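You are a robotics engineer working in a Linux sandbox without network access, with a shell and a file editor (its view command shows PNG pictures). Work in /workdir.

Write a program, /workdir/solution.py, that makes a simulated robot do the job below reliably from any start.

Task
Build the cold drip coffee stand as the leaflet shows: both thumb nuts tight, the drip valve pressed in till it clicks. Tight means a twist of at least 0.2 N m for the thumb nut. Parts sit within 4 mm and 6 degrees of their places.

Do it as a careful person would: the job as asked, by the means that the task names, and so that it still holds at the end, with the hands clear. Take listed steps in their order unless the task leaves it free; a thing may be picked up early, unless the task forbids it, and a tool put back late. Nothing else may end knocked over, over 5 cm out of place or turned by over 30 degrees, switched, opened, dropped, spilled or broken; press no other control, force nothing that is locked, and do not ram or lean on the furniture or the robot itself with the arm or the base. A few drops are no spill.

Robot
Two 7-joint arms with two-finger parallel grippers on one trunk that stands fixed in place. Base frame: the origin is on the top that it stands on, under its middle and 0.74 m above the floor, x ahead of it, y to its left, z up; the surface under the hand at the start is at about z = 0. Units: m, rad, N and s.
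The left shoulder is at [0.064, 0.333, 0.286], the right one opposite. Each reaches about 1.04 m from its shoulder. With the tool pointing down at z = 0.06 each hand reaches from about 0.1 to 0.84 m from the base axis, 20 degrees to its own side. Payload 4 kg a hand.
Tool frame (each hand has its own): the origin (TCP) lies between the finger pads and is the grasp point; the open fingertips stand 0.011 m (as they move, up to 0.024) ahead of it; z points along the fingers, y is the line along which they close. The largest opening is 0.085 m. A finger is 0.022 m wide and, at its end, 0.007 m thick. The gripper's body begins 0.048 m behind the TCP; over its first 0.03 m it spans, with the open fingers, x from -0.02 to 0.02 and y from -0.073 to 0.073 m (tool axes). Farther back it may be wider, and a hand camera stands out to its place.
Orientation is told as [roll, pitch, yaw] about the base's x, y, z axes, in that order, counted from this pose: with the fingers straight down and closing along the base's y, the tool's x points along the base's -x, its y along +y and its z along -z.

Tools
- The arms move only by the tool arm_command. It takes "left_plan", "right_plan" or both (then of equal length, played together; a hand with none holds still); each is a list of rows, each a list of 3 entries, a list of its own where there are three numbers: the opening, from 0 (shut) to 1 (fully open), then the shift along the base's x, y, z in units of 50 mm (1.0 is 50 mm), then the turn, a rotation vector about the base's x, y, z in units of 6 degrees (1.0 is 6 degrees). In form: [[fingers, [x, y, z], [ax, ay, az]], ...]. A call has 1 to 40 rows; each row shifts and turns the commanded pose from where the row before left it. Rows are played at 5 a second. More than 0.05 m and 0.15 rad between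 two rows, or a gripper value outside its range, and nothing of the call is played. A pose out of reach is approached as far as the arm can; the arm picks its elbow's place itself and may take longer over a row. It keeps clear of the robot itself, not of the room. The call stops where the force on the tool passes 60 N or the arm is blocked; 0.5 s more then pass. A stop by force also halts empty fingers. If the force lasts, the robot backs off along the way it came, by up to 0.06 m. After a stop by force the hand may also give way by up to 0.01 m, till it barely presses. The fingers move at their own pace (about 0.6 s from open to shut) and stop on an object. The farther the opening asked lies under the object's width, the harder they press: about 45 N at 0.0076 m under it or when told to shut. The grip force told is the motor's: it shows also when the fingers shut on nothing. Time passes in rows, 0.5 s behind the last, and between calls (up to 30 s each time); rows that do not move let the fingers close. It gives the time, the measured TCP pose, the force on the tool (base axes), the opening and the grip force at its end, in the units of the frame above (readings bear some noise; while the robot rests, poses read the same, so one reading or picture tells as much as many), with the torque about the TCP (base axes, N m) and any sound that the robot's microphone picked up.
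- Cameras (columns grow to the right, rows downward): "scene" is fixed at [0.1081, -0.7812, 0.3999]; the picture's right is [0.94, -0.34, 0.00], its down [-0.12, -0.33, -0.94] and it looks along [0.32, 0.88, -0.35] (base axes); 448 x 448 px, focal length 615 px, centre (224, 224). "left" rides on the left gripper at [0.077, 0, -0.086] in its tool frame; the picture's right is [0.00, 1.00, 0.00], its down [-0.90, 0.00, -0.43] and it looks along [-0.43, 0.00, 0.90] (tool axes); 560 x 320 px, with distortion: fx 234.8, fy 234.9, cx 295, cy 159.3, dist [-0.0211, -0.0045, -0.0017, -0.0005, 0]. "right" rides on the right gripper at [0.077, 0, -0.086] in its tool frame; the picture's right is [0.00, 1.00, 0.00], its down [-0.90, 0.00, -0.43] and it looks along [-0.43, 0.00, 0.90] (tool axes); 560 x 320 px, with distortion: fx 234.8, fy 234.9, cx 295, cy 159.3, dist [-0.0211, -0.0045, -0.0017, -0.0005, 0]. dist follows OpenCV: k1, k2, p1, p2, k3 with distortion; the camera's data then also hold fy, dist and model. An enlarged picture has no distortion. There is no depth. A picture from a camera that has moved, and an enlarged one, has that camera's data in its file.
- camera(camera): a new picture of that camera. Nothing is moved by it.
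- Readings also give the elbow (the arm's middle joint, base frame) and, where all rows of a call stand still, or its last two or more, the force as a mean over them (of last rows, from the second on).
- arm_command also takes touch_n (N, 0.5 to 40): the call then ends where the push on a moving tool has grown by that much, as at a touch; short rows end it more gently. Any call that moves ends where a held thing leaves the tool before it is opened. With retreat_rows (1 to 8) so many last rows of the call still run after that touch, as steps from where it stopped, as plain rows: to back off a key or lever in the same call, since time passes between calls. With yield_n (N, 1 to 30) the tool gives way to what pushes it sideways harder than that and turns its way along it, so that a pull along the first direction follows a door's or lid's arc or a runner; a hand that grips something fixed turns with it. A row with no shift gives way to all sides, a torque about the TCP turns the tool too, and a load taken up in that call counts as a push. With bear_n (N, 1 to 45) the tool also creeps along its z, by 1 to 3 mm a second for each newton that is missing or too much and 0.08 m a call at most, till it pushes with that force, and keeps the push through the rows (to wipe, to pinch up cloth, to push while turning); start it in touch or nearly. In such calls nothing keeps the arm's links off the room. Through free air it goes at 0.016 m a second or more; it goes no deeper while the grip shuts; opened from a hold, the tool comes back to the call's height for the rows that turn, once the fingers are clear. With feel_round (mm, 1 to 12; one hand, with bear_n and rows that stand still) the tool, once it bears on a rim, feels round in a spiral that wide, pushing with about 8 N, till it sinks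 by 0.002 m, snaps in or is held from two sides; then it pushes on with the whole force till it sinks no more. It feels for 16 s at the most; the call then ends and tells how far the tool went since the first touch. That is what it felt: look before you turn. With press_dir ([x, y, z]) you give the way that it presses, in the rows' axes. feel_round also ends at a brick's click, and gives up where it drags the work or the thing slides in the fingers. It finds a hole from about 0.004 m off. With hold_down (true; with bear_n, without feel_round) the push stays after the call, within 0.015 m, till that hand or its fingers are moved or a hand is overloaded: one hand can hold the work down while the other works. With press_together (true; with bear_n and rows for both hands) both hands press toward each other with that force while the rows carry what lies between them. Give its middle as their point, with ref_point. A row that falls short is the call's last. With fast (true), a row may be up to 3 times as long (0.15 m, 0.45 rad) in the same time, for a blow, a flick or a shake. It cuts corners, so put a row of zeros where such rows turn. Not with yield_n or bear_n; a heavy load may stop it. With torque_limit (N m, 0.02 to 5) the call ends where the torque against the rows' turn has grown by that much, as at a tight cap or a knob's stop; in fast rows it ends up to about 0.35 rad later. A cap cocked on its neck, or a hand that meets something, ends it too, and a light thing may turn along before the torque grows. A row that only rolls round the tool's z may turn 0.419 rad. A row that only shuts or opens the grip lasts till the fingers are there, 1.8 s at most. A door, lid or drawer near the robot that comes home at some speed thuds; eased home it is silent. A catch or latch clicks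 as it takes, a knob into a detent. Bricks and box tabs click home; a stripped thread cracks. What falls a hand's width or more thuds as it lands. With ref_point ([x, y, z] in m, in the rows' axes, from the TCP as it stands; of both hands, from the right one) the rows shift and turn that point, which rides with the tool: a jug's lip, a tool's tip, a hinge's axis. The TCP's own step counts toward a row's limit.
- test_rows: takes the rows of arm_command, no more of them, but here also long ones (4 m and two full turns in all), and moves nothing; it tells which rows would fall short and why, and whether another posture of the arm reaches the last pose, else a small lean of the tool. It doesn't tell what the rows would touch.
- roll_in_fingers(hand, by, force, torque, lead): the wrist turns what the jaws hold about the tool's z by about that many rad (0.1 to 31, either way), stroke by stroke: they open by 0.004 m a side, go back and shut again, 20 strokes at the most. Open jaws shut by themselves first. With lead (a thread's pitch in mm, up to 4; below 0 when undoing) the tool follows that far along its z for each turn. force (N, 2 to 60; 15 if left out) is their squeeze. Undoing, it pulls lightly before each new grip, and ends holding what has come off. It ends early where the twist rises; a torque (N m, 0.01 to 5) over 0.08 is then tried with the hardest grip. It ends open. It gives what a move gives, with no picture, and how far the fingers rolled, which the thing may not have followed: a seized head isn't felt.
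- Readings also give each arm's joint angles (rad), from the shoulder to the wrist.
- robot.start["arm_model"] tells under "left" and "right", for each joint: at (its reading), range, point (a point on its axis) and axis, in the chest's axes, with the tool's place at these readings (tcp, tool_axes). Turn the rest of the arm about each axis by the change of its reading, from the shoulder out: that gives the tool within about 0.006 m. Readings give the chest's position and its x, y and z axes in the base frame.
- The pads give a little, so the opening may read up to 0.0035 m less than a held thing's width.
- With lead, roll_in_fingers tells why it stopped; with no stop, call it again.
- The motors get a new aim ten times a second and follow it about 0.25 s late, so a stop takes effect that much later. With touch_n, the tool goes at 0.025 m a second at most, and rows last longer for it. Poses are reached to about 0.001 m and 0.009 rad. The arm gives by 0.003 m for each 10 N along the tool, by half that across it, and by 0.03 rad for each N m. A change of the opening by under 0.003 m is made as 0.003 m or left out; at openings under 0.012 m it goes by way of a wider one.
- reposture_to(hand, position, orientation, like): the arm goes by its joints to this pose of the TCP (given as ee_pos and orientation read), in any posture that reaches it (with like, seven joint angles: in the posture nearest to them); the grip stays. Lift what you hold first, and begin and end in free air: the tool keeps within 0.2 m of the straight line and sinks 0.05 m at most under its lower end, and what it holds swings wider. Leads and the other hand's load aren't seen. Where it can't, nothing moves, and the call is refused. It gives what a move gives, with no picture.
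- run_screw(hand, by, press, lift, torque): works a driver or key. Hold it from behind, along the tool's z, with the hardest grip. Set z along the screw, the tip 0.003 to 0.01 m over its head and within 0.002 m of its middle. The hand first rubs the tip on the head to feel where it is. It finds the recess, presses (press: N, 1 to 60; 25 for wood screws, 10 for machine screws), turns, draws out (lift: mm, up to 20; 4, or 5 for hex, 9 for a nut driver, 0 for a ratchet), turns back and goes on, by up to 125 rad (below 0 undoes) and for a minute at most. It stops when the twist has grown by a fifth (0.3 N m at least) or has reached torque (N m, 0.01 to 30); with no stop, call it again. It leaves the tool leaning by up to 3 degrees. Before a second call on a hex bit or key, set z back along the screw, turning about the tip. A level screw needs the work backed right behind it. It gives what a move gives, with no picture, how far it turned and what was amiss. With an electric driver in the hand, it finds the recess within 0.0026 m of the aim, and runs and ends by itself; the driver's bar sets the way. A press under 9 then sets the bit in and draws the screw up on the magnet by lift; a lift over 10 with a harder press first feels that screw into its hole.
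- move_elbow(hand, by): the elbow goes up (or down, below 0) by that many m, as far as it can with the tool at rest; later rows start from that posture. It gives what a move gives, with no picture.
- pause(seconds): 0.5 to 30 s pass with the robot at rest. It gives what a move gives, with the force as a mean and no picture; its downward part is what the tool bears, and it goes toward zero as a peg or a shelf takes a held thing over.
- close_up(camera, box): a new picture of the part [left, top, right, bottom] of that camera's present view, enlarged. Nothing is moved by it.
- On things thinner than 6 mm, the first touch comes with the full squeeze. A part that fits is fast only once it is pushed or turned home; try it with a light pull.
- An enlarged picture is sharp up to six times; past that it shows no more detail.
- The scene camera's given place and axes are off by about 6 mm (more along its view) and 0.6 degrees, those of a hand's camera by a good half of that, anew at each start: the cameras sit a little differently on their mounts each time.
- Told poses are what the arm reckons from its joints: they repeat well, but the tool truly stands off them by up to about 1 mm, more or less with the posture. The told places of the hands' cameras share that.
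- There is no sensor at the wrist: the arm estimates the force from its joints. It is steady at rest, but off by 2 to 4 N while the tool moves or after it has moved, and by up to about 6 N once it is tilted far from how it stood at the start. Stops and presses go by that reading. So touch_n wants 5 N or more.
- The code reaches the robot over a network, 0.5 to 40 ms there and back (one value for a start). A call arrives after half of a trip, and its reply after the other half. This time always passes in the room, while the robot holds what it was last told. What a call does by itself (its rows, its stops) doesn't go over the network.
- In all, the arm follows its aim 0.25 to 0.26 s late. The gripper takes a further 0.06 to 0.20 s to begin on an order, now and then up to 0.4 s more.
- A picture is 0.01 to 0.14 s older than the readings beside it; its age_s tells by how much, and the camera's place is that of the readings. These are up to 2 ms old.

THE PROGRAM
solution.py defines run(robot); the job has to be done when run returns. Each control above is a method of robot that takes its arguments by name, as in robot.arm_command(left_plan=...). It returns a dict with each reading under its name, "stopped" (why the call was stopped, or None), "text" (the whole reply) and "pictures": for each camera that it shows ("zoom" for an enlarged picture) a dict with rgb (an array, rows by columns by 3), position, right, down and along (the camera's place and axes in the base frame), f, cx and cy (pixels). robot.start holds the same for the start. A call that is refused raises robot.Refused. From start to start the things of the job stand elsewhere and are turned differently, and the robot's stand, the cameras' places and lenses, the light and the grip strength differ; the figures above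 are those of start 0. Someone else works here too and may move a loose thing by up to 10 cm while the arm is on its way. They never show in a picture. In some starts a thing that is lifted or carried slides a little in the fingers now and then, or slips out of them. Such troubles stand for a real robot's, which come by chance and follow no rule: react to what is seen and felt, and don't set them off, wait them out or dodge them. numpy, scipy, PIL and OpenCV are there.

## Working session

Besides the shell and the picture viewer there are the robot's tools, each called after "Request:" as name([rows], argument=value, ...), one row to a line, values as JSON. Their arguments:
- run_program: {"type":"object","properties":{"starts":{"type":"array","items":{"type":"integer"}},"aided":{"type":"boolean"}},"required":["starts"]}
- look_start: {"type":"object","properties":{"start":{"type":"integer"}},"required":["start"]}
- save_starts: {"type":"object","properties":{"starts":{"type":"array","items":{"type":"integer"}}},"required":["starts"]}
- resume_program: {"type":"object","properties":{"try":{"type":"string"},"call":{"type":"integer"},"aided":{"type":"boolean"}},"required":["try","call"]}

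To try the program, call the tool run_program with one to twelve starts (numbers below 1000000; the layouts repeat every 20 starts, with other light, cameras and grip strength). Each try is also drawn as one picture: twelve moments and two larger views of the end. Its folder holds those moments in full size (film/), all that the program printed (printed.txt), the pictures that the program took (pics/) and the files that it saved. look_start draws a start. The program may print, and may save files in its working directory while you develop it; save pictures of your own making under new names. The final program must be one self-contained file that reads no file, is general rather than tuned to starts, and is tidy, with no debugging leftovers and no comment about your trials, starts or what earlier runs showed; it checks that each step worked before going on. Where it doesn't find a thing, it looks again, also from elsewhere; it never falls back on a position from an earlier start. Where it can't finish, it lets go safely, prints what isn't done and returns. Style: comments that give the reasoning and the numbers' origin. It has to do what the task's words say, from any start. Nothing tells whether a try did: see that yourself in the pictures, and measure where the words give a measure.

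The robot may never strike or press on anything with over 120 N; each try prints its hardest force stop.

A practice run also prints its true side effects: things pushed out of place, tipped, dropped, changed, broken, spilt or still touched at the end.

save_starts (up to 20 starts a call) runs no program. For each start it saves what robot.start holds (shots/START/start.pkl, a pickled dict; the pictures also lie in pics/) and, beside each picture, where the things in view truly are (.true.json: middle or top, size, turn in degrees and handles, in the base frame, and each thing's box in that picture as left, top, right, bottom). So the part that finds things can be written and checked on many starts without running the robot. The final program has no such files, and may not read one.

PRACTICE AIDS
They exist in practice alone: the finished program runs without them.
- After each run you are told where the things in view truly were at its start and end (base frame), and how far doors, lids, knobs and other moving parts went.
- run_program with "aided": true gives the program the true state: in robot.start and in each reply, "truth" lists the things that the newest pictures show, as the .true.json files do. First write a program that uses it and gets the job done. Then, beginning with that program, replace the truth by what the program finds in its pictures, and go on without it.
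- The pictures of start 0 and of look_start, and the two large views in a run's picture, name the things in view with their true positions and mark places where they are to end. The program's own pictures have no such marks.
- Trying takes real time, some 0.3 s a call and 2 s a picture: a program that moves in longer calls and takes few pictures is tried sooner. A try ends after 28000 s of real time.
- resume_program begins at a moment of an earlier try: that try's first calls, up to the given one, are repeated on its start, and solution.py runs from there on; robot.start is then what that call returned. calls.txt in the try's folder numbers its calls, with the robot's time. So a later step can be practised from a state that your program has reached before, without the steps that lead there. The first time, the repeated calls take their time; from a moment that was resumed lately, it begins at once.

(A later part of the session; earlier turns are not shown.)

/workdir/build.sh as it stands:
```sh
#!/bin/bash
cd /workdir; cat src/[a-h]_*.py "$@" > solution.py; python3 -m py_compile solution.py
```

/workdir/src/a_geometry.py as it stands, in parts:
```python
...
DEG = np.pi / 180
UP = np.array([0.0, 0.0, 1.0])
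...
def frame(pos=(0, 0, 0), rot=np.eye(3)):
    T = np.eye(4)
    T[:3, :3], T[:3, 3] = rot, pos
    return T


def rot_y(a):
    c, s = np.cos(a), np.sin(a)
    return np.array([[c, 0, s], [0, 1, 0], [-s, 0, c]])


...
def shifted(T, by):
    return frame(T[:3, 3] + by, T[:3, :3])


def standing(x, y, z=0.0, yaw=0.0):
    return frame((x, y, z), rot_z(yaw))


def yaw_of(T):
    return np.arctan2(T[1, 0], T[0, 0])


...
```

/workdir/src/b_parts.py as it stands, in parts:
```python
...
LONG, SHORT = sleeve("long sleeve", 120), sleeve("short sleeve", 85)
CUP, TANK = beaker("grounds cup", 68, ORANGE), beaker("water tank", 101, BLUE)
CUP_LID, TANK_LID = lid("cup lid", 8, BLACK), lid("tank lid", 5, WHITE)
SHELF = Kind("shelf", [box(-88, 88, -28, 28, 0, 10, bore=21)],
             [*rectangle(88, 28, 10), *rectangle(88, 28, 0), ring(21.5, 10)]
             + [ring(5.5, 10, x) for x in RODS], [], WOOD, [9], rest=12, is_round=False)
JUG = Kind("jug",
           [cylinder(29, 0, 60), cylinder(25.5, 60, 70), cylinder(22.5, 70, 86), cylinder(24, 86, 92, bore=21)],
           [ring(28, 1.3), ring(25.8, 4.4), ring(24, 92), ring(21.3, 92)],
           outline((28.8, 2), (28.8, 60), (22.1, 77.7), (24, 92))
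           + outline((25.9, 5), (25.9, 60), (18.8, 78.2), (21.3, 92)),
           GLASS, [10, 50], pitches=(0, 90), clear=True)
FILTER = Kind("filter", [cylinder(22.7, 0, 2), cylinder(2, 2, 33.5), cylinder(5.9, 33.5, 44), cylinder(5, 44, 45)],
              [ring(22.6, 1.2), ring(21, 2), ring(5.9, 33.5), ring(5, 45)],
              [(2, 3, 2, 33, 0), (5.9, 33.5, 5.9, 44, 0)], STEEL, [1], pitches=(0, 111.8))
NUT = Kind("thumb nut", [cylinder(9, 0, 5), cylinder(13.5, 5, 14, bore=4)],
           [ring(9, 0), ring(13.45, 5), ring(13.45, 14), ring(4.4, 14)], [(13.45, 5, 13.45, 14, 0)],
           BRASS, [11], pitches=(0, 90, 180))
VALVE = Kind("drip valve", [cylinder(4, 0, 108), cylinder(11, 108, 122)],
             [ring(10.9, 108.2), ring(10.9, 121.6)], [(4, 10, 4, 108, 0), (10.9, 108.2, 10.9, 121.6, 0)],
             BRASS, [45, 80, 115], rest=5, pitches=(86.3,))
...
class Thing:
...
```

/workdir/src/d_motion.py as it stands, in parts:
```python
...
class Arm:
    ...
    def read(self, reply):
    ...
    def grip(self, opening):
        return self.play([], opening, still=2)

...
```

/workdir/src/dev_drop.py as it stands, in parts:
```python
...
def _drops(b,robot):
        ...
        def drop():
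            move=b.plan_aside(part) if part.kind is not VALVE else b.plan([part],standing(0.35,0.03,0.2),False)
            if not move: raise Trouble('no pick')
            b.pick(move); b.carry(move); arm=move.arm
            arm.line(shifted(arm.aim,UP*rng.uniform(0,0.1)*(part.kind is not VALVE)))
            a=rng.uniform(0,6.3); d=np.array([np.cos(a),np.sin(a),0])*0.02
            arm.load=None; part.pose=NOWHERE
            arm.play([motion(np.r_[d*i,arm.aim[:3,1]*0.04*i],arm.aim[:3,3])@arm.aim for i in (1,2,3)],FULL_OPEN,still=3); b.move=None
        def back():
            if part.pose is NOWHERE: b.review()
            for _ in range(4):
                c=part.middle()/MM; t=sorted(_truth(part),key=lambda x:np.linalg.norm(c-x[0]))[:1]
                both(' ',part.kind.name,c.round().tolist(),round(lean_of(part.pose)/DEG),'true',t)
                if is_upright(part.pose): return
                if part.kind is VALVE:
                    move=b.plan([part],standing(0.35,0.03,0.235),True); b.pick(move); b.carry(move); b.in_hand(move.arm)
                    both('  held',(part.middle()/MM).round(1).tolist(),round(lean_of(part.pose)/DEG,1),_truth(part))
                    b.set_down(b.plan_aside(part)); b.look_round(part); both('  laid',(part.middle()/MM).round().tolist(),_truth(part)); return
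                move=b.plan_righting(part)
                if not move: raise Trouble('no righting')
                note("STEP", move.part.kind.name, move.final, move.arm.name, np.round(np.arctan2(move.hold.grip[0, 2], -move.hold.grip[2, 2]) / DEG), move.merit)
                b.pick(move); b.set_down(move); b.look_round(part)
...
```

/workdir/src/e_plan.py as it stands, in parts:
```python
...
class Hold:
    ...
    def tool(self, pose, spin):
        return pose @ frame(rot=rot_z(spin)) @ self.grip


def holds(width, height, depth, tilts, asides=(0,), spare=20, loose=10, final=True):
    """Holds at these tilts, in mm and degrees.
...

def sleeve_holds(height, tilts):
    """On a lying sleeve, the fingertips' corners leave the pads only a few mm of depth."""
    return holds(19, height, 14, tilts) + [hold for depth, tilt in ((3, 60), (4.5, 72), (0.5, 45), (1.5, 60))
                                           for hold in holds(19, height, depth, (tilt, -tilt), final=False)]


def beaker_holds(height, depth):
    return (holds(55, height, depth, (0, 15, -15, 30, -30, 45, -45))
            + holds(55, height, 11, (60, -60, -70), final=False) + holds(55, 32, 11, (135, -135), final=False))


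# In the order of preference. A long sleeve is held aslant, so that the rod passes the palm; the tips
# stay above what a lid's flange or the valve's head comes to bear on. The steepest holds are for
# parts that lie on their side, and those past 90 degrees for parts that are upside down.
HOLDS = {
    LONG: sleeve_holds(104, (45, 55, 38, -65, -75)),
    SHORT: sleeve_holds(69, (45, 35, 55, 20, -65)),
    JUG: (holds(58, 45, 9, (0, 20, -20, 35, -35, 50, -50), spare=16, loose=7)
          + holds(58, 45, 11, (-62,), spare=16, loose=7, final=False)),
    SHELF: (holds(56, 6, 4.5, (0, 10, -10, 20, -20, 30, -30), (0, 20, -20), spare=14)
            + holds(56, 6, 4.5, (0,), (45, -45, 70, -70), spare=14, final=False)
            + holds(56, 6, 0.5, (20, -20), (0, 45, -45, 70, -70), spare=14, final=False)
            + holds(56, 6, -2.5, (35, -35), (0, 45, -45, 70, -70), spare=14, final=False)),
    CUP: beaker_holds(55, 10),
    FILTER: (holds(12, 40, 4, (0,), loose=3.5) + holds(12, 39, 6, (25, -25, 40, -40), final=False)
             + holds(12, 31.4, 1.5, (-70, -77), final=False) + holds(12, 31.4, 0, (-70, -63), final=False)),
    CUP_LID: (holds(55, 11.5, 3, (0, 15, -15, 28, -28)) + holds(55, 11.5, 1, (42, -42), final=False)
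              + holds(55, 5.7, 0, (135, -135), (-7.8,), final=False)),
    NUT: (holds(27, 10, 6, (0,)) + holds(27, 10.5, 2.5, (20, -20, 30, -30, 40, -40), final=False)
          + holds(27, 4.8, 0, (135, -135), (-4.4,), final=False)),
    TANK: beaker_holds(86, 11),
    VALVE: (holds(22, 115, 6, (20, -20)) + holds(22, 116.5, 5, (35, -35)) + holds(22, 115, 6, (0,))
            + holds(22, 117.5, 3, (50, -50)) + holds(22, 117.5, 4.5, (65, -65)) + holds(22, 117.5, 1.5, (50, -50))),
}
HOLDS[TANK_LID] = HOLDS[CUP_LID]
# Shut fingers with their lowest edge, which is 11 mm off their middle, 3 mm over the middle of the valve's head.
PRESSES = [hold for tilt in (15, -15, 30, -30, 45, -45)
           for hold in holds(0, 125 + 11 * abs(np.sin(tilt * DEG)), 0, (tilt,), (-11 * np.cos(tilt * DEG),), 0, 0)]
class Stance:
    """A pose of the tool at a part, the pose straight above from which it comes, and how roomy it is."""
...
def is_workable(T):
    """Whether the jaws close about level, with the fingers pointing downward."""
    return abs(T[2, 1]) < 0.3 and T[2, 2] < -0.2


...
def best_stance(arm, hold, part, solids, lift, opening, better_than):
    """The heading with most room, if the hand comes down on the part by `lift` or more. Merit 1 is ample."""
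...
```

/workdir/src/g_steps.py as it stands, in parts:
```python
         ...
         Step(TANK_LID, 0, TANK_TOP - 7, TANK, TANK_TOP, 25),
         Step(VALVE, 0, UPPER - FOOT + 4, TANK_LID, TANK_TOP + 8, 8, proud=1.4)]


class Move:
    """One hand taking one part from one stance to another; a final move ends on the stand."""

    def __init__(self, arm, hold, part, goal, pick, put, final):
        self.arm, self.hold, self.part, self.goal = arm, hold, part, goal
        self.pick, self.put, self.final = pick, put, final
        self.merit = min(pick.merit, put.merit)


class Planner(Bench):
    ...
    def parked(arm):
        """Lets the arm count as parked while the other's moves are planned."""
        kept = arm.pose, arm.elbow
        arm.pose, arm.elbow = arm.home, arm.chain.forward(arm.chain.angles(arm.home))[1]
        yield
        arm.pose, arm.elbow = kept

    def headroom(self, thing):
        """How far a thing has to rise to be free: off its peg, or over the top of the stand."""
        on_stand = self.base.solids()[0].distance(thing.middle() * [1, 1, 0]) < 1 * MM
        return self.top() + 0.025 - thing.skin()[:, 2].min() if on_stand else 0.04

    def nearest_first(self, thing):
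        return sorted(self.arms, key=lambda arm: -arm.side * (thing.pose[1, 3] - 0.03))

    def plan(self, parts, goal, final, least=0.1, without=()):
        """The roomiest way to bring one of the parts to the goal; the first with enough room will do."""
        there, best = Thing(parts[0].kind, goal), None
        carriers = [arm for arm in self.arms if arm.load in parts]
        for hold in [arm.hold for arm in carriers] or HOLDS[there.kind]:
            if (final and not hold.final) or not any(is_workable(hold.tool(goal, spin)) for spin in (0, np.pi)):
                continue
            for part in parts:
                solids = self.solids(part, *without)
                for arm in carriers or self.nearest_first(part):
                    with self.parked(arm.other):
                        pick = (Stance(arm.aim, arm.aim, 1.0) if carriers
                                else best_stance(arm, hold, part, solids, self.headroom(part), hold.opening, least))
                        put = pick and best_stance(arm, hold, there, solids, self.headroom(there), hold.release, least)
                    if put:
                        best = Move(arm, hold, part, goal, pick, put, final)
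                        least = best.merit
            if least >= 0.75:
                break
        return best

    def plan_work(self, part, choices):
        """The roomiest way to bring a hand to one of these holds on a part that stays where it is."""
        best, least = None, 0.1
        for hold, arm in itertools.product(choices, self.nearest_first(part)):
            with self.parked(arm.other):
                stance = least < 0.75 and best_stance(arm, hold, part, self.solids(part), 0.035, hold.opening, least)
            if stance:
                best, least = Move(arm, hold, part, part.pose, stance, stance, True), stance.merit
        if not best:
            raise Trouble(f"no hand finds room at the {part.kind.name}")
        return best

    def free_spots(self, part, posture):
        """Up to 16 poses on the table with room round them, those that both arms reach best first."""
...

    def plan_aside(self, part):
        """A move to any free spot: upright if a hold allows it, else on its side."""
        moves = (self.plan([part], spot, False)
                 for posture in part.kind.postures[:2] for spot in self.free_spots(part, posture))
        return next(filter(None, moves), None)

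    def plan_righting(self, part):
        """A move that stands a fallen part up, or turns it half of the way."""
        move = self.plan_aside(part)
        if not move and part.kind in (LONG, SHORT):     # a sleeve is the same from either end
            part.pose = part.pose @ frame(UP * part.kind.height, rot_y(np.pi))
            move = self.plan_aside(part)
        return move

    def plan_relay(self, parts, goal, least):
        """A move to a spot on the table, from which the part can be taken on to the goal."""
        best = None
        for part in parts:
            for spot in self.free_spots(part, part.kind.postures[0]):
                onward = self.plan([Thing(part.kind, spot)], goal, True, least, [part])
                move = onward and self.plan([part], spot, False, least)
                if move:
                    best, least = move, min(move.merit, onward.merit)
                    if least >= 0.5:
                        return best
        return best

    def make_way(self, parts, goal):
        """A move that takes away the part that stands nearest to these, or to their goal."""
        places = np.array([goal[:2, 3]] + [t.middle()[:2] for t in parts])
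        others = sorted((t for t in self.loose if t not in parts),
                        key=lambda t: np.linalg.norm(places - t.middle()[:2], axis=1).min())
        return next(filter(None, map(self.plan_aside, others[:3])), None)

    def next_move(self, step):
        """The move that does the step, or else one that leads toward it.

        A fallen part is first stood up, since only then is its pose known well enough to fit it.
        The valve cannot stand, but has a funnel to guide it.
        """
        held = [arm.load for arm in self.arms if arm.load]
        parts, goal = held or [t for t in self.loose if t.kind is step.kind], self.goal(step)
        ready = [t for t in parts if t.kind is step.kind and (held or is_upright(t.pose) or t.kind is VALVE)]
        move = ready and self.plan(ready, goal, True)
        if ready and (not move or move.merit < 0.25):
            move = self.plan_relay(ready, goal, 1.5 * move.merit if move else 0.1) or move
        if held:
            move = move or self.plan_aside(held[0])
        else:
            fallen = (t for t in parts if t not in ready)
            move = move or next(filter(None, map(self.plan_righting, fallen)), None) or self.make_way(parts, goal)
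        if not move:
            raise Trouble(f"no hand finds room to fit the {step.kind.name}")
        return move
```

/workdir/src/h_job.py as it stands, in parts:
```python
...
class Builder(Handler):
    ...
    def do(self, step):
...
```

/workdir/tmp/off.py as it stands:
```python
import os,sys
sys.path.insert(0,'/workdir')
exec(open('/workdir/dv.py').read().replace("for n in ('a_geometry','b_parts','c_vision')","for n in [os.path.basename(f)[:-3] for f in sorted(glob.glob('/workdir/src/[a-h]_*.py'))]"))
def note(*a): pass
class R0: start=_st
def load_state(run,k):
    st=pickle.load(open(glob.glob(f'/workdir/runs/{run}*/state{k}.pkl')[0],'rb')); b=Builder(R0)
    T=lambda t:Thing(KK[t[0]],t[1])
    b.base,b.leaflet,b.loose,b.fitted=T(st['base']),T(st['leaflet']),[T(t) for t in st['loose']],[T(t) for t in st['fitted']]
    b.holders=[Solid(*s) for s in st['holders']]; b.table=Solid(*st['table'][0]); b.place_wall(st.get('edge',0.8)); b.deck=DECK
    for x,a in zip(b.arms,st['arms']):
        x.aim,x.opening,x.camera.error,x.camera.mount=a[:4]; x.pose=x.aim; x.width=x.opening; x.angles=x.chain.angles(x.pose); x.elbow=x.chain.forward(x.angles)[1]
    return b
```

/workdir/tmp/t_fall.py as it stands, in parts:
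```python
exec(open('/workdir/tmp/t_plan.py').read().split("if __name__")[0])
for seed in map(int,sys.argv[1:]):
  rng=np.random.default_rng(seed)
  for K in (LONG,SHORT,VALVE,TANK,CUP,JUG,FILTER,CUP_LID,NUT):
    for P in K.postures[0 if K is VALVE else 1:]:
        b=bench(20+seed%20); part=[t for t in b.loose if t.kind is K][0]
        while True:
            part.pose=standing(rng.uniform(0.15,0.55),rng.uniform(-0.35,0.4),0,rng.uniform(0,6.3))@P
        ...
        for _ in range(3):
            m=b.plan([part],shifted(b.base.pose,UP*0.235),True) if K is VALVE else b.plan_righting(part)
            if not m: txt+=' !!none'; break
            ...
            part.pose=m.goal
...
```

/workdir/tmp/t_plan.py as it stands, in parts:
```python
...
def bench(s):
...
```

```bash
cd /workdir && cp -r src bak/src_1200 && python3 - <<'EOF'
import re
p='src/g_steps.py'; s=open(p).read()
a=s.index("    def plan(self, parts, goal, final"); b=s.index("    def plan_work(")
s=s[:a]+'''    def plan(self, parts, goals, final, least=0.1, without=()):
        """The roomiest way to bring one of the parts to one of the goals; the first with enough room will do."""
        kind, best = parts[0].kind, None
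        carriers = [arm for arm in self.arms if arm.load in parts]
        for hold in [arm.hold for arm in carriers] or HOLDS[kind]:
            ends = [Thing(kind, goal) for goal in goals if (hold.final or not final)
                    and any(is_workable(hold.tool(goal, spin)) for spin in (0, np.pi))]
            for part in parts if ends else []:
                solids = self.solids(part, *without)
                for arm in carriers or self.nearest_first(part):
                    with self.parked(arm.other):
                        pick = (Stance(arm.aim, arm.aim, 1.0) if carriers
                                else best_stance(arm, hold, part, solids, self.headroom(part), hold.opening, least))
                        for end in ends if pick else []:
                            put = best_stance(arm, hold, end, solids, self.headroom(end), hold.release, least)
                            if put:
                                best = Move(arm, hold, part, end.pose, pick, put, final)
                                least = best.merit
                                if least >= min(AMPLE, pick.merit):
                                    break
            if least >= AMPLE:
                break
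        return best

'''+s[b:]
s=s.replace("stance = least < 0.75 and","stance = least < AMPLE and")
a=s.index("    def plan_aside(self"); b=s.index("    def make_way(")
s=s[:a]+'''    def plan_aside(self, part):
        """A move to any free spot: upright if a hold allows it, else on its side."""
        moves = (self.plan([part], self.free_spots(part, posture), False) for posture in part.kind.postures[:2])
        return next(filter(None, moves), None)

    def plan_toward(self, parts, goals, final):
        """A move to one of the goals or, where that has little room, to a spot from which it has more."""
        best = self.plan(parts, goals, final)
        if best and best.merit >= 0.25:
            return best
        least = max(0.1, 1.5 * best.merit if best else 0)
        for part in parts:
            postures = part.kind.postures
            for spot in self.free_spots(part, postures[0] if final else postures[1]):
                onward = self.plan([Thing(part.kind, spot)], goals, final, least, [part])
                move = onward and self.plan([part], [spot], False, least)
                if move:
                    best, least = move, min(move.merit, onward.merit)
                    if least >= 0.5:
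                        return best
        return best

    def plan_righting(self, part):
        """A move that stands a fallen part up, or lays it where that can be done."""
        choices = [part.pose]
        if part.kind in (LONG, SHORT):      # a sleeve is the same from either end
            choices.append(part.pose @ frame(UP * part.kind.height, rot_y(np.pi)))
        spots = self.free_spots(part, part.kind.postures[0])
        for planner, part.pose in itertools.product((self.plan, self.plan_toward), choices):
            move = planner([part], spots, False)
            if move and (move.merit >= 0.25 or planner != self.plan):
                return move
        return None

'''+s[b:]
old=s[s.index("        move = ready and self.plan(ready, goal, True)"):s.index("        if held:\n")]
s=s.replace(old,"        move = ready and self.plan_toward(ready, [goal], True)\n")
s=s.replace("class Move:",'''AMPLE = 0.75        # a merit beyond which more room is not worth seeking


class Move:''').replace("proud=1.4)]\n\n\nAMPLE","proud=1.4)]\nAMPLE")
open(p,'w').write(s)
p='src/e_plan.py'; s=open(p).read()
a=s.index("def sleeve_holds"); b=s.index("HOLDS[TANK_LID]")
s=s[:a]+'''def sleeve_holds(height, tilts):
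    """On a lying sleeve, the fingertips' corners leave the pads only a few mm of depth."""
    return holds(19, height, 14, tilts) + [hold for depth, tilt in ((3, 60), (4.5, 72), (0.5, 45), (1.5, 60), (6, 90))
                                           for hold in holds(19, height, depth, (tilt, -tilt), final=False)]


def beaker_holds(height, depth):
    return (holds(55, height, depth, (0, 15, -15, 30, -30, 45, -45))
            + holds(55, height, 11, (60, -60, -70, 90, -90), final=False) + holds(55, 32, 11, (135, -135), final=False))


# In the order of preference. A long sleeve is held aslant, so that the rod passes the palm; the tips
# stay above what a lid's flange or the valve's head comes to bear on. The steepest holds are for
# parts that lie on their side, and those past 90 degrees for parts that are upside down.
HOLDS = {
    LONG: sleeve_holds(104, (45, 55, 38, -65, -75)),
    SHORT: sleeve_holds(69, (45, 35, 55, 20, -65)),
    JUG: (holds(58, 45, 9, (0, 20, -20, 35, -35, 50, -50), spare=16, loose=7)
          + holds(58, 45, 11, (-62, 90, -90), spare=16, loose=7, final=False)),
    SHELF: (holds(56, 6, 4.5, (0, 10, -10, 20, -20, 30, -30), (0, 20, -20), spare=14)
            + holds(56, 6, 4.5, (0,), (45, -45, 70, -70), spare=14, final=False)
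            + holds(56, 6, 0.5, (20, -20), (0, 45, -45, 70, -70), spare=14, final=False)
            + holds(56, 6, -2.5, (35, -35), (0, 45, -45, 70, -70), spare=14, final=False)),
    CUP: beaker_holds(55, 10),
    FILTER: (holds(12, 40, 4, (0,), loose=3.5) + holds(12, 39, 6, (25, -25, 40, -40), final=False)
             + holds(12, 31.4, 1.5, (-70, -77), final=False) + holds(12, 31.4, 0, (-70, -63), final=False)
             + holds(12, 38, 4, (112, -112), final=False)),
    CUP_LID: (holds(55, 11.5, 3, (0, 15, -15, 28, -28)) + holds(55, 11.5, 1, (42, -42), final=False)
              + holds(55, 11, 6, (90, -90), final=False) + holds(55, 5.7, 0, (135, -135), (-7.8,), final=False)),
    NUT: (holds(27, 10, 6, (0,)) + holds(27, 10.5, 2.5, (20, -20, 30, -30, 40, -40), final=False)
          + holds(27, 9.5, 6, (90, -90), final=False) + holds(27, 4.8, 0, (135, -135), (-4.4,), final=False)),
    TANK: beaker_holds(86, 11),
    VALVE: (holds(22, 115, 6, (20, -20)) + holds(22, 116.5, 5, (35, -35)) + holds(22, 115, 6, (0,))
            + holds(22, 117.5, 3, (50, -50)) + holds(22, 117.5, 4.5, (65, -65)) + holds(22, 117.5, 1.5, (50, -50))
            + holds(22, 112, 6, (86, -86), final=False)),
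}
'''+s[b:]
open(p,'w').write(s)
p='tmp/t_fall.py'; s=open(p).read()
s=s.replace("b.plan([part],shifted(b.base.pose,UP*0.235),True)","b.plan_toward([part],[shifted(b.base.pose,UP*0.235)],True)")
open(p,'w').write(s)
p='src/dev_drop.py'; s=open(p).read()
s=s.replace("b.plan([part],standing(0.35,0.03,0.2),False)","b.plan([part],[standing(0.35,0.03,0.2)],False)").replace("move=b.plan([part],standing(0.35,0.03,0.235),True); b.pick(move)","move=b.plan_toward([part],[standing(0.35,0.03,0.235)],True); b.pick(move)")
open(p,'w').write(s)
EOF
rm -f tmp/world_20.pkl
(python3 tmp/t_fall.py 1 2 3 > tmp/fa.txt 2>&1 &) ; timeout 550 python3 tmp/t_fall.py 4 5 6 > tmp/fb.txt 2>&1; cat tmp/fa.txt tmp/fb.txt
```

```text
1 long sleeve 90 at [0.16 0.22] gap 14: r60(1.00,1.00)->0 1s
1 short sleeve 90 at [ 0.23 -0.15] gap 32: r72(0.92,1.00)->0 1s
1 drip valve 86 at [ 0.39 -0.15] gap 16: r50(1.00,1.00)->0 0s
1 water tank 90 at [0.21 0.26] gap 12: l45(0.86,1.00)->0 1s
1 water tank 180 at [ 0.46 -0.21] gap 36: l135(1.00,1.00)->90 l45(1.00,1.00)->0 5s
1 grounds cup 90 at [ 0.23 -0.29] gap 15: !!none 19s
1 grounds cup 180 at [ 0.26 -0.34] gap 24: r-135(1.00,0.55)->90 l45(1.00,1.00)->0 6s
1 jug 90 at [ 0.48 -0.3 ] gap 31: r35(1.00,1.00)->0 1s
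1 filter 112 at [ 0.22 -0.07] gap 35: r-70(0.33,1.00)->0 2s
1 cup lid 90 at [ 0.43 -0.22] gap 65: r-42(0.77,1.00)->0 2s
1 cup lid 180 at [ 0.43 -0.25] gap 67: r-135(1.00,0.35)->90 r28(1.00,1.00)->0 16s
1 thumb nut 90 at [ 0.28 -0.12] gap 84: r90(1.00,1.00)->90 l40(0.97,1.00)->0 4s
1 thumb nut 180 at [0.43 0.03] gap 28: !!none 11s
2 long sleeve 90 at [0.4  0.38] gap 13: l-60(0.88,1.00)->0 2s
2 short sleeve 90 at [ 0.31 -0.21] gap 15: l90(1.00,1.00)->90 l60(1.00,1.00)->0 3s
2 drip valve 86 at [0.35 0.32] gap 52: l50(1.00,1.00)->0 0s
2 water tank 90 at [0.28 0.34] gap 34: r90(0.95,1.00)->90 r60(1.00,1.00)->0 23s
2 water tank 180 at [0.33 0.32] gap 24: r135(1.00,0.91)->90 l45(1.00,1.00)->0 4s
2 grounds cup 90 at [0.48 0.02] gap 15: l60(1.00,1.00)->0 1s
2 grounds cup 180 at [0.29 0.04] gap 22: l-135(1.00,0.59)->90 r60(1.00,1.00)->0 9s
2 jug 90 at [0.33 0.32] gap 28: l35(0.92,1.00)->0 1s
2 filter 112 at [0.3  0.38] gap 84: !!none 28s
2 cup lid 90 at [ 0.46 -0.04] gap 16: l42(0.54,1.00)->0 0s
2 cup lid 180 at [ 0.22 -0.21] gap 64: l135(1.00,0.97)->90 l42(1.00,1.00)->0 6s
2 thumb nut 90 at [ 0.19 -0.01] gap 24: r90(0.84,1.00)->90 r-40(0.80,1.00)->0 7s
2 thumb nut 180 at [0.35 0.37] gap 58: r135(1.00,1.00)->90 r-40(0.80,1.00)->0 8s
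3 long sleeve 90 at [ 0.18 -0.17] gap 42: l-72(0.91,1.00)->0 1s
3 short sleeve 90 at [0.51 0.09] gap 51: r60(1.00,1.00)->0 0s
3 drip valve 86 at [ 0.46 -0.33] gap 78: r50(1.00,1.00)->0 0s
3 water tank 90 at [ 0.52 -0.19] gap 47: r45(1.00,1.00)->0 1s
3 water tank 180 at [ 0.49 -0.05] gap 26: l135(1.00,1.00)->90 l45(0.92,1.00)->0 7s
3 grounds cup 90 at [0.21 0.17] gap 42: r-70(0.29,1.00)->0 1s
3 grounds cup 180 at [0.22 0.21] gap 62: r-135(1.00,1.00)->90 l-70(0.54,1.00)->0 4s
3 jug 90 at [ 0.49 -0.22] gap 23: r-62(1.00,1.00)->0 1s
3 filter 112 at [0.4  0.11] gap 23: l-70(1.00,1.00)->0 0s
3 cup lid 90 at [ 0.3  -0.29] gap 100: l28(0.84,1.00)->0 2s
3 cup lid 180 at [0.54 0.18] gap 45: l135(1.00,1.00)->90 l28(1.00,1.00)->0 2s
3 thumb nut 90 at [0.37 0.18] gap 48: l30(0.83,1.00)->0 0s
3 thumb nut 180 at [0.42 0.15] gap 67: l135(1.00,1.00)->90 l40(0.67,1.00)->0 1s
4 long sleeve 90 at [ 0.23 -0.01] gap 27: r-60(0.67,1.00)->0 2s
4 short sleeve 90 at [ 0.22 -0.18] gap 55: l60(1.00,1.00)->0 2s
4 drip valve 86 at [0.35 0.37] gap 17: l86(1.00,1.00)->86 l50(1.00,1.00)->0 3s
4 water tank 90 at [ 0.31 -0.12] gap 13: r-45(1.00,1.00)->0 2s
4 water tank 180 at [ 0.19 -0.06] gap 69: l135(1.00,1.00)->90 l30(1.00,1.00)->0 8s
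4 grounds cup 90 at [ 0.35 -0.3 ] gap 46: r45(1.00,1.00)->0 1s
4 grounds cup 180 at [0.36 0.18] gap 15: l135(1.00,1.00)->90 r45(1.00,1.00)->0 2s
4 jug 90 at [ 0.41 -0.07] gap 20: l-62(0.71,1.00)->0 2s
4 filter 112 at [ 0.18 -0.06] gap 80: l112(1.00,1.00)->112 l-70(1.00,0.88)->0 2s
4 cup lid 90 at [ 0.39 -0.28] gap 36: r90(1.00,1.00)->90 l28(0.87,1.00)->0 2s
4 cup lid 180 at [ 0.43 -0.11] gap 28: l135(1.00,0.91)->90 l28(0.87,1.00)->0 4s
4 thumb nut 90 at [ 0.35 -0.07] gap 17: r40(0.37,1.00)->0 1s
4 thumb nut 180 at [ 0.22 -0.14] gap 100: l135(1.00,1.00)->90 l-40(1.00,1.00)->0 3s
5 long sleeve 90 at [ 0.26 -0.31] gap 22: l60(0.70,1.00)->0 6s
5 short sleeve 90 at [ 0.42 -0.3 ] gap 18: r90(0.89,0.90)->90 r72(0.98,1.00)->0 8s
5 drip valve 86 at [0.51 0.3 ] gap 20: l-86(1.00,1.00)->86 l50(1.00,1.00)->0 2s
5 water tank 90 at [ 0.24 -0.11] gap 42: r60(0.86,1.00)->0 2s
5 water tank 180 at [ 0.41 -0.27] gap 35: l135(1.00,1.00)->90 r60(0.63,1.00)->0 7s
5 grounds cup 90 at [ 0.23 -0.06] gap 14: l90(1.00,1.00)->90 l30(1.00,1.00)->0 22s
5 grounds cup 180 at [0.3  0.18] gap 17: r135(1.00,1.00)->90 l-60(1.00,1.00)->0 51s
5 jug 90 at [ 0.31 -0.35] gap 17: r-90(0.63,1.00)->90 r20(0.94,0.86)->0 25s
5 filter 112 at [ 0.29 -0.08] gap 18: l112(0.77,1.00)->112 r-70(0.83,0.93)->0 24s
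5 cup lid 90 at [0.3  0.18] gap 35: r90(1.00,1.00)->90 r42(0.55,1.00)->0 7s
5 cup lid 180 at [0.17 0.05] gap 20: r-135(0.33,1.00)->90 l42(0.57,0.66)->0 36s
5 thumb nut 90 at [0.35 0.1 ] gap 20: l90(0.66,1.00)->90 r-40(0.56,0.99)->0 8s
5 thumb nut 180 at [ 0.42 -0.21] gap 13: !!none 9s
6 long sleeve 90 at [ 0.2  -0.21] gap 29: l60(0.87,1.00)->0 1s
6 short sleeve 90 at [ 0.5  -0.25] gap 14: l72(1.00,1.00)->0 1s
6 drip valve 86 at [ 0.29 -0.12] gap 17: !!none 2s
6 water tank 90 at [ 0.46 -0.02] gap 19: r90(1.00,1.00)->90 l-60(1.00,1.00)->0 6s
6 water tank 180 at [0.32 0.06] gap 34: l135(1.00,0.76)->90 l-70(1.00,1.00)->0 15s
6 grounds cup 90 at [0.4  0.14] gap 20: l135(1.00,0.54)->90 l45(1.00,1.00)->0 5s
6 grounds cup 180 at [0.5  0.12] gap 20: l135(1.00,0.54)->90 l45(1.00,1.00)->0 8s
6 jug 90 at [0.35 0.01] gap 31: l35(0.86,1.00)->0 1s
6 filter 112 at [ 0.54 -0.21] gap 26: !!none 11s
6 cup lid 90 at [ 0.43 -0.01] gap 36: r-90(1.00,1.00)->90 l-42(0.57,1.00)->0 6s
6 cup lid 180 at [ 0.37 -0.29] gap 36: r135(0.88,0.53)->90 l-42(0.93,1.00)->0 10s
6 thumb nut 90 at [0.23 0.25] gap 17: r30(0.17,1.00)->0 4s
6 thumb nut 180 at [ 0.48 -0.02] gap 49: l135(0.29,0.77)->90 l-40(0.32,1.00)->0 4s
```

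```bash
cd /workdir && cat > tmp/t_f2.py <<'EOF'
exec(open('/workdir/tmp/t_plan.py').read().split("if __name__")[0])
b=bench(22); part=[t for t in b.loose if t.kind is FILTER][0]
for yaw in range(0,360,45):
    part.pose=standing(0.3,0.38,0,yaw*DEG)@FILTER.postures[1]
    out=[]
    for h in HOLDS[FILTER]:
        for a in b.arms:
            with b.parked(a.other):
                s=best_stance(a,h,part,b.solids(part),0.04,h.opening,0.05)
            if s: out.append(f'{a.name[0]}{np.arctan2(h.grip[0,2],-h.grip[2,2])/DEG:.0f}:{s.merit:.2f}')
    print(yaw,out)
spots=b.free_spots(part,FILTER.postures[0]); print(np.array([s[:2,3] for s in spots]).round(2))
for sp in b.free_spots(part,FILTER.postures[1]):
    m=b.plan([Thing(FILTER,sp)],spots,False,0.1,[part]); print(sp[:2,3].round(2),round(yaw_of(sp)/DEG),m and (m.arm.name,m.pick.merit,m.put.merit))
EOF
python3 tmp/t_f2.py
```

```text
0 []
45 ['l-70:1.00', 'l-77:1.00', 'l-70:1.00', 'l-63:1.00']
90 ['l-70:1.00', 'l-77:1.00', 'l-70:1.00', 'l-63:1.00']
135 []
180 []
225 ['r-70:0.73', 'r-77:1.00', 'r-70:0.82']
270 ['l-70:0.73', 'r-70:0.73', 'l-77:0.62', 'r-77:0.76', 'l-70:0.82', 'r-70:0.79']
315 ['l-70:0.52', 'r-70:0.52', 'l-77:0.52', 'r-77:0.52', 'l-70:0.52', 'r-70:0.52']
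[[ 0.38  0.1 ]
 [ 0.32  0.06]
 [ 0.44  0.06]
 [ 0.38  0.18]
 [ 0.26 -0.22]
 [ 0.58  0.24]
 [ 0.46 -0.02]
 [ 0.34  0.34]
 [ 0.24  0.38]
 [ 0.46 -0.14]
 [ 0.36  0.26]
 [ 0.34  0.42]
 [ 0.2  -0.18]
 [ 0.48 -0.36]
 [ 0.46 -0.24]
 [ 0.56 -0.36]]
[0.36 0.1 ] 180 ('left', np.float64(0.4901787896437505), np.float64(0.29089356663835814))
[0.38 0.08] -90 ('left', 1.0, 1.0)
[0.4 0.1] 0 ('right', np.float64(0.8188243518269366), 1.0)
[0.38 0.12] 90 None
[0.3  0.06] 180 ('left', 1.0, 1.0)
[0.32 0.04] -90 ('right', np.float64(0.36986416915543496), np.float64(0.45095130790644317))
[0.34 0.06] 0 ('right', np.float64(0.9660634294335029), 1.0)
[0.32 0.08] 90 ('left', np.float64(0.7756376674138102), 1.0)
[0.42 0.06] 180 None
[0.44 0.04] -90 ('left', np.float64(0.3624355624811017), np.float64(0.29089356663835814))
[0.46 0.06] 0 ('right', 1.0, 1.0)
[0.44 0.08] 90 ('left', np.float64(0.5281754730897247), 1.0)
[ 0.22 -0.22] 180 None
[ 0.24 -0.24] -90 None
[ 0.26 -0.22] 0 ('left', np.float64(0.10975936256663332), np.float64(0.3294611398912206))
[ 0.24 -0.2 ] 90 None
```

```bash
cd /workdir && sed -i 's/holds(12, 38, 4, (112, -112), final=False)/holds(12, 38, 3, (112, -112, 92, -92), final=False)/' src/e_plan.py && (python3 tmp/t_plan.py 20 21 22 23 24 25 26 27 28 29 > tmp/pa.txt 2>&1 &) ; timeout 570 python3 tmp/t_plan.py 30 31 32 33 34 35 36 37 38 39 > tmp/pb.txt 2>&1; cat tmp/pa.txt tmp/pb.txt | sed 's/long :/L/g; s/short:/S/g; s/shelf:/sh/g; s/groun:/cup/g; s/filte:/f/g; s/cup l:/cl/g; s/thumb:/n/g; s/water:/t/g; s/tank :/tl/g; s/drip :/v/g'
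```

```text
20 33  Lr45 Ll45 jug:r50 shl0[13s] cupr0 fl0 clr0 Sl45 Sl45 shl0 nl0 thumb~:l20 nr0 tr0 tll0 vr20
21 44  Ll45 Ll45 jug:l0(1.00,0.51) shr0[25s] cupr0 fr0 clr0 Sl45 Sl45 shl0 nl0 nr0 tl0 tlr0 vr20
22 31  Ll45 Ll45 jug:l0(1.00,0.51) shr0[9s] cupl15 fl0 clr15 Sl45 Sl45 shr0 nl0 nr0 tr0 tlr28 vr20
23 31  Ll45 Ll45 jug:l0(1.00,0.51) shl0(0.36,0.68)[12s] cupr0 fr0 clr15 Sl45 Sl45 shr20 nl0 thumb~:l20 nl0 tr0 tlr0 vr20
24 32  Ll45 Ll45 jug:l50 shr0[12s] cupr0 fr0 cll0 Sl45 Sl45 shr0 nl0 nl0 tr0 tlr0 vr20
25 196  Ll45 Ll45 jug:l-50[12s] shr10(0.52,0.17)[18s] cupl15[9s] fr0(0.58,1.00)[55s] cll15 Sr45 Sl45 drip ~:r50[54s] water~:l0 water~:l0 shelf~:l35(0.68,0.50)[14s] shl0 nl0 nl0 tl0 tlr0 vr50
30 30  Ll45 Ll45 jug:r50 shr0[14s] cupr0 fl0 clr0 Sl45 Sl45 shr10 nl0 nl0 tl0 tlr0 vr20
31 32  Lr45 Lr45 jug:r50 shl0(0.56,0.68)[8s] cupl0 fl0 cll0 Sl45 Sl45 shr20 thumb~:l30 nl0 thumb~:l20 nl0 tr0 tlr0 vr20
32 41  Ll45 Ll45 jug:r-50 shl0(0.50,0.68)[18s] cupl0 fl0 clr0 Sl45 Sl45 shr20 nl0 nr0 tr0 tll0 vr20
33 51  Ll45 Ll45 jug:r-50 shr0(0.55,0.68)[25s] cupl0 fr0 cll0 Sl45 Sl45 shr10 nl0 thumb~:l20 nr0 tr0 tlr0 vl20
34 28  Ll45 Ll45 jug:l50 shr0[11s] cupl0 fl0 clr0 Sl45 Sl45 shr0 nl0 thumb~:l20 nr0 tr0 tll15 vr20
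35 36  Ll45 Ll45 jug:l50 shr0[16s] cupr0 fr0 clr0 Sl45 Sl45 shr0 nl0 nl0(0.26,1.00) tr15 tlr0 vr20
36 38  Ll45 Ll45 jug:r50 shr0[18s] cupr15 fl0 clr0 Sl45 Sl45 shr0 nl0 nl0 tl0 tlr0 vr20
37 30  Ll45 Ll45 jug:l50 shr0[9s] cupr0 fl0 clr0 Sl45 Sl45 shr0 nl0 thumb~:l20 nr0 tr0 tll0 vr20
38 53  Ll45 Ll45 jug:r50 shr0[29s] cupr0 fr0 cll15 Sl45 Sl45 shl10 nl0 nl0 tr0 tlr0 vr20
39 69  Ll45 Ll45 jug:r50 shelf~:r0[42s] shl0 cupr0 fr0 clr0 Sl45 Sl45 shl30 nl0 nl0(0.28,1.00) tl0 tll0 vr20
```

```bash
cd /workdir && sleep 100; tail -n 4 tmp/pa.txt | sed 's/long :/L/g; s/short:/S/g; s/shelf:/sh/g; s/groun:/cup/g; s/filte:/f/g; s/cup l:/cl/g; s/thumb:/n/g; s/water:/t/g; s/tank :/tl/g; s/drip :/v/g'; pgrep -f t_plan; ./build.sh src/dev.py
```

```text
24 32  Ll45 Ll45 jug:l50 shr0[12s] cupr0 fr0 cll0 Sl45 Sl45 shr0 nl0 nl0 tr0 tlr0 vr20
25 196  Ll45 Ll45 jug:l-50[12s] shr10(0.52,0.17)[18s] cupl15[9s] fr0(0.58,1.00)[55s] cll15 Sr45 Sl45 drip ~:r50[54s] water~:l0 water~:l0 shelf~:l35(0.68,0.50)[14s] shl0 nl0 nl0 tl0 tlr0 vr50
26 41  Lr45 Ll45 jug:l50 shl0(0.45,0.67)[18s] cupl0 fl0 cll15 Sl45 Sl45 shr-10 nl0 nr0(0.51,1.00) tr0 tlr0 vr20
27 45  Ll45 Lr45 jug:l50 shl0[17s] cupr0 fl0 cll0 Sl45 Sl45 shl10 nl0 thumb~:r30 nl0 tl0 tll0 vr20
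6909
```

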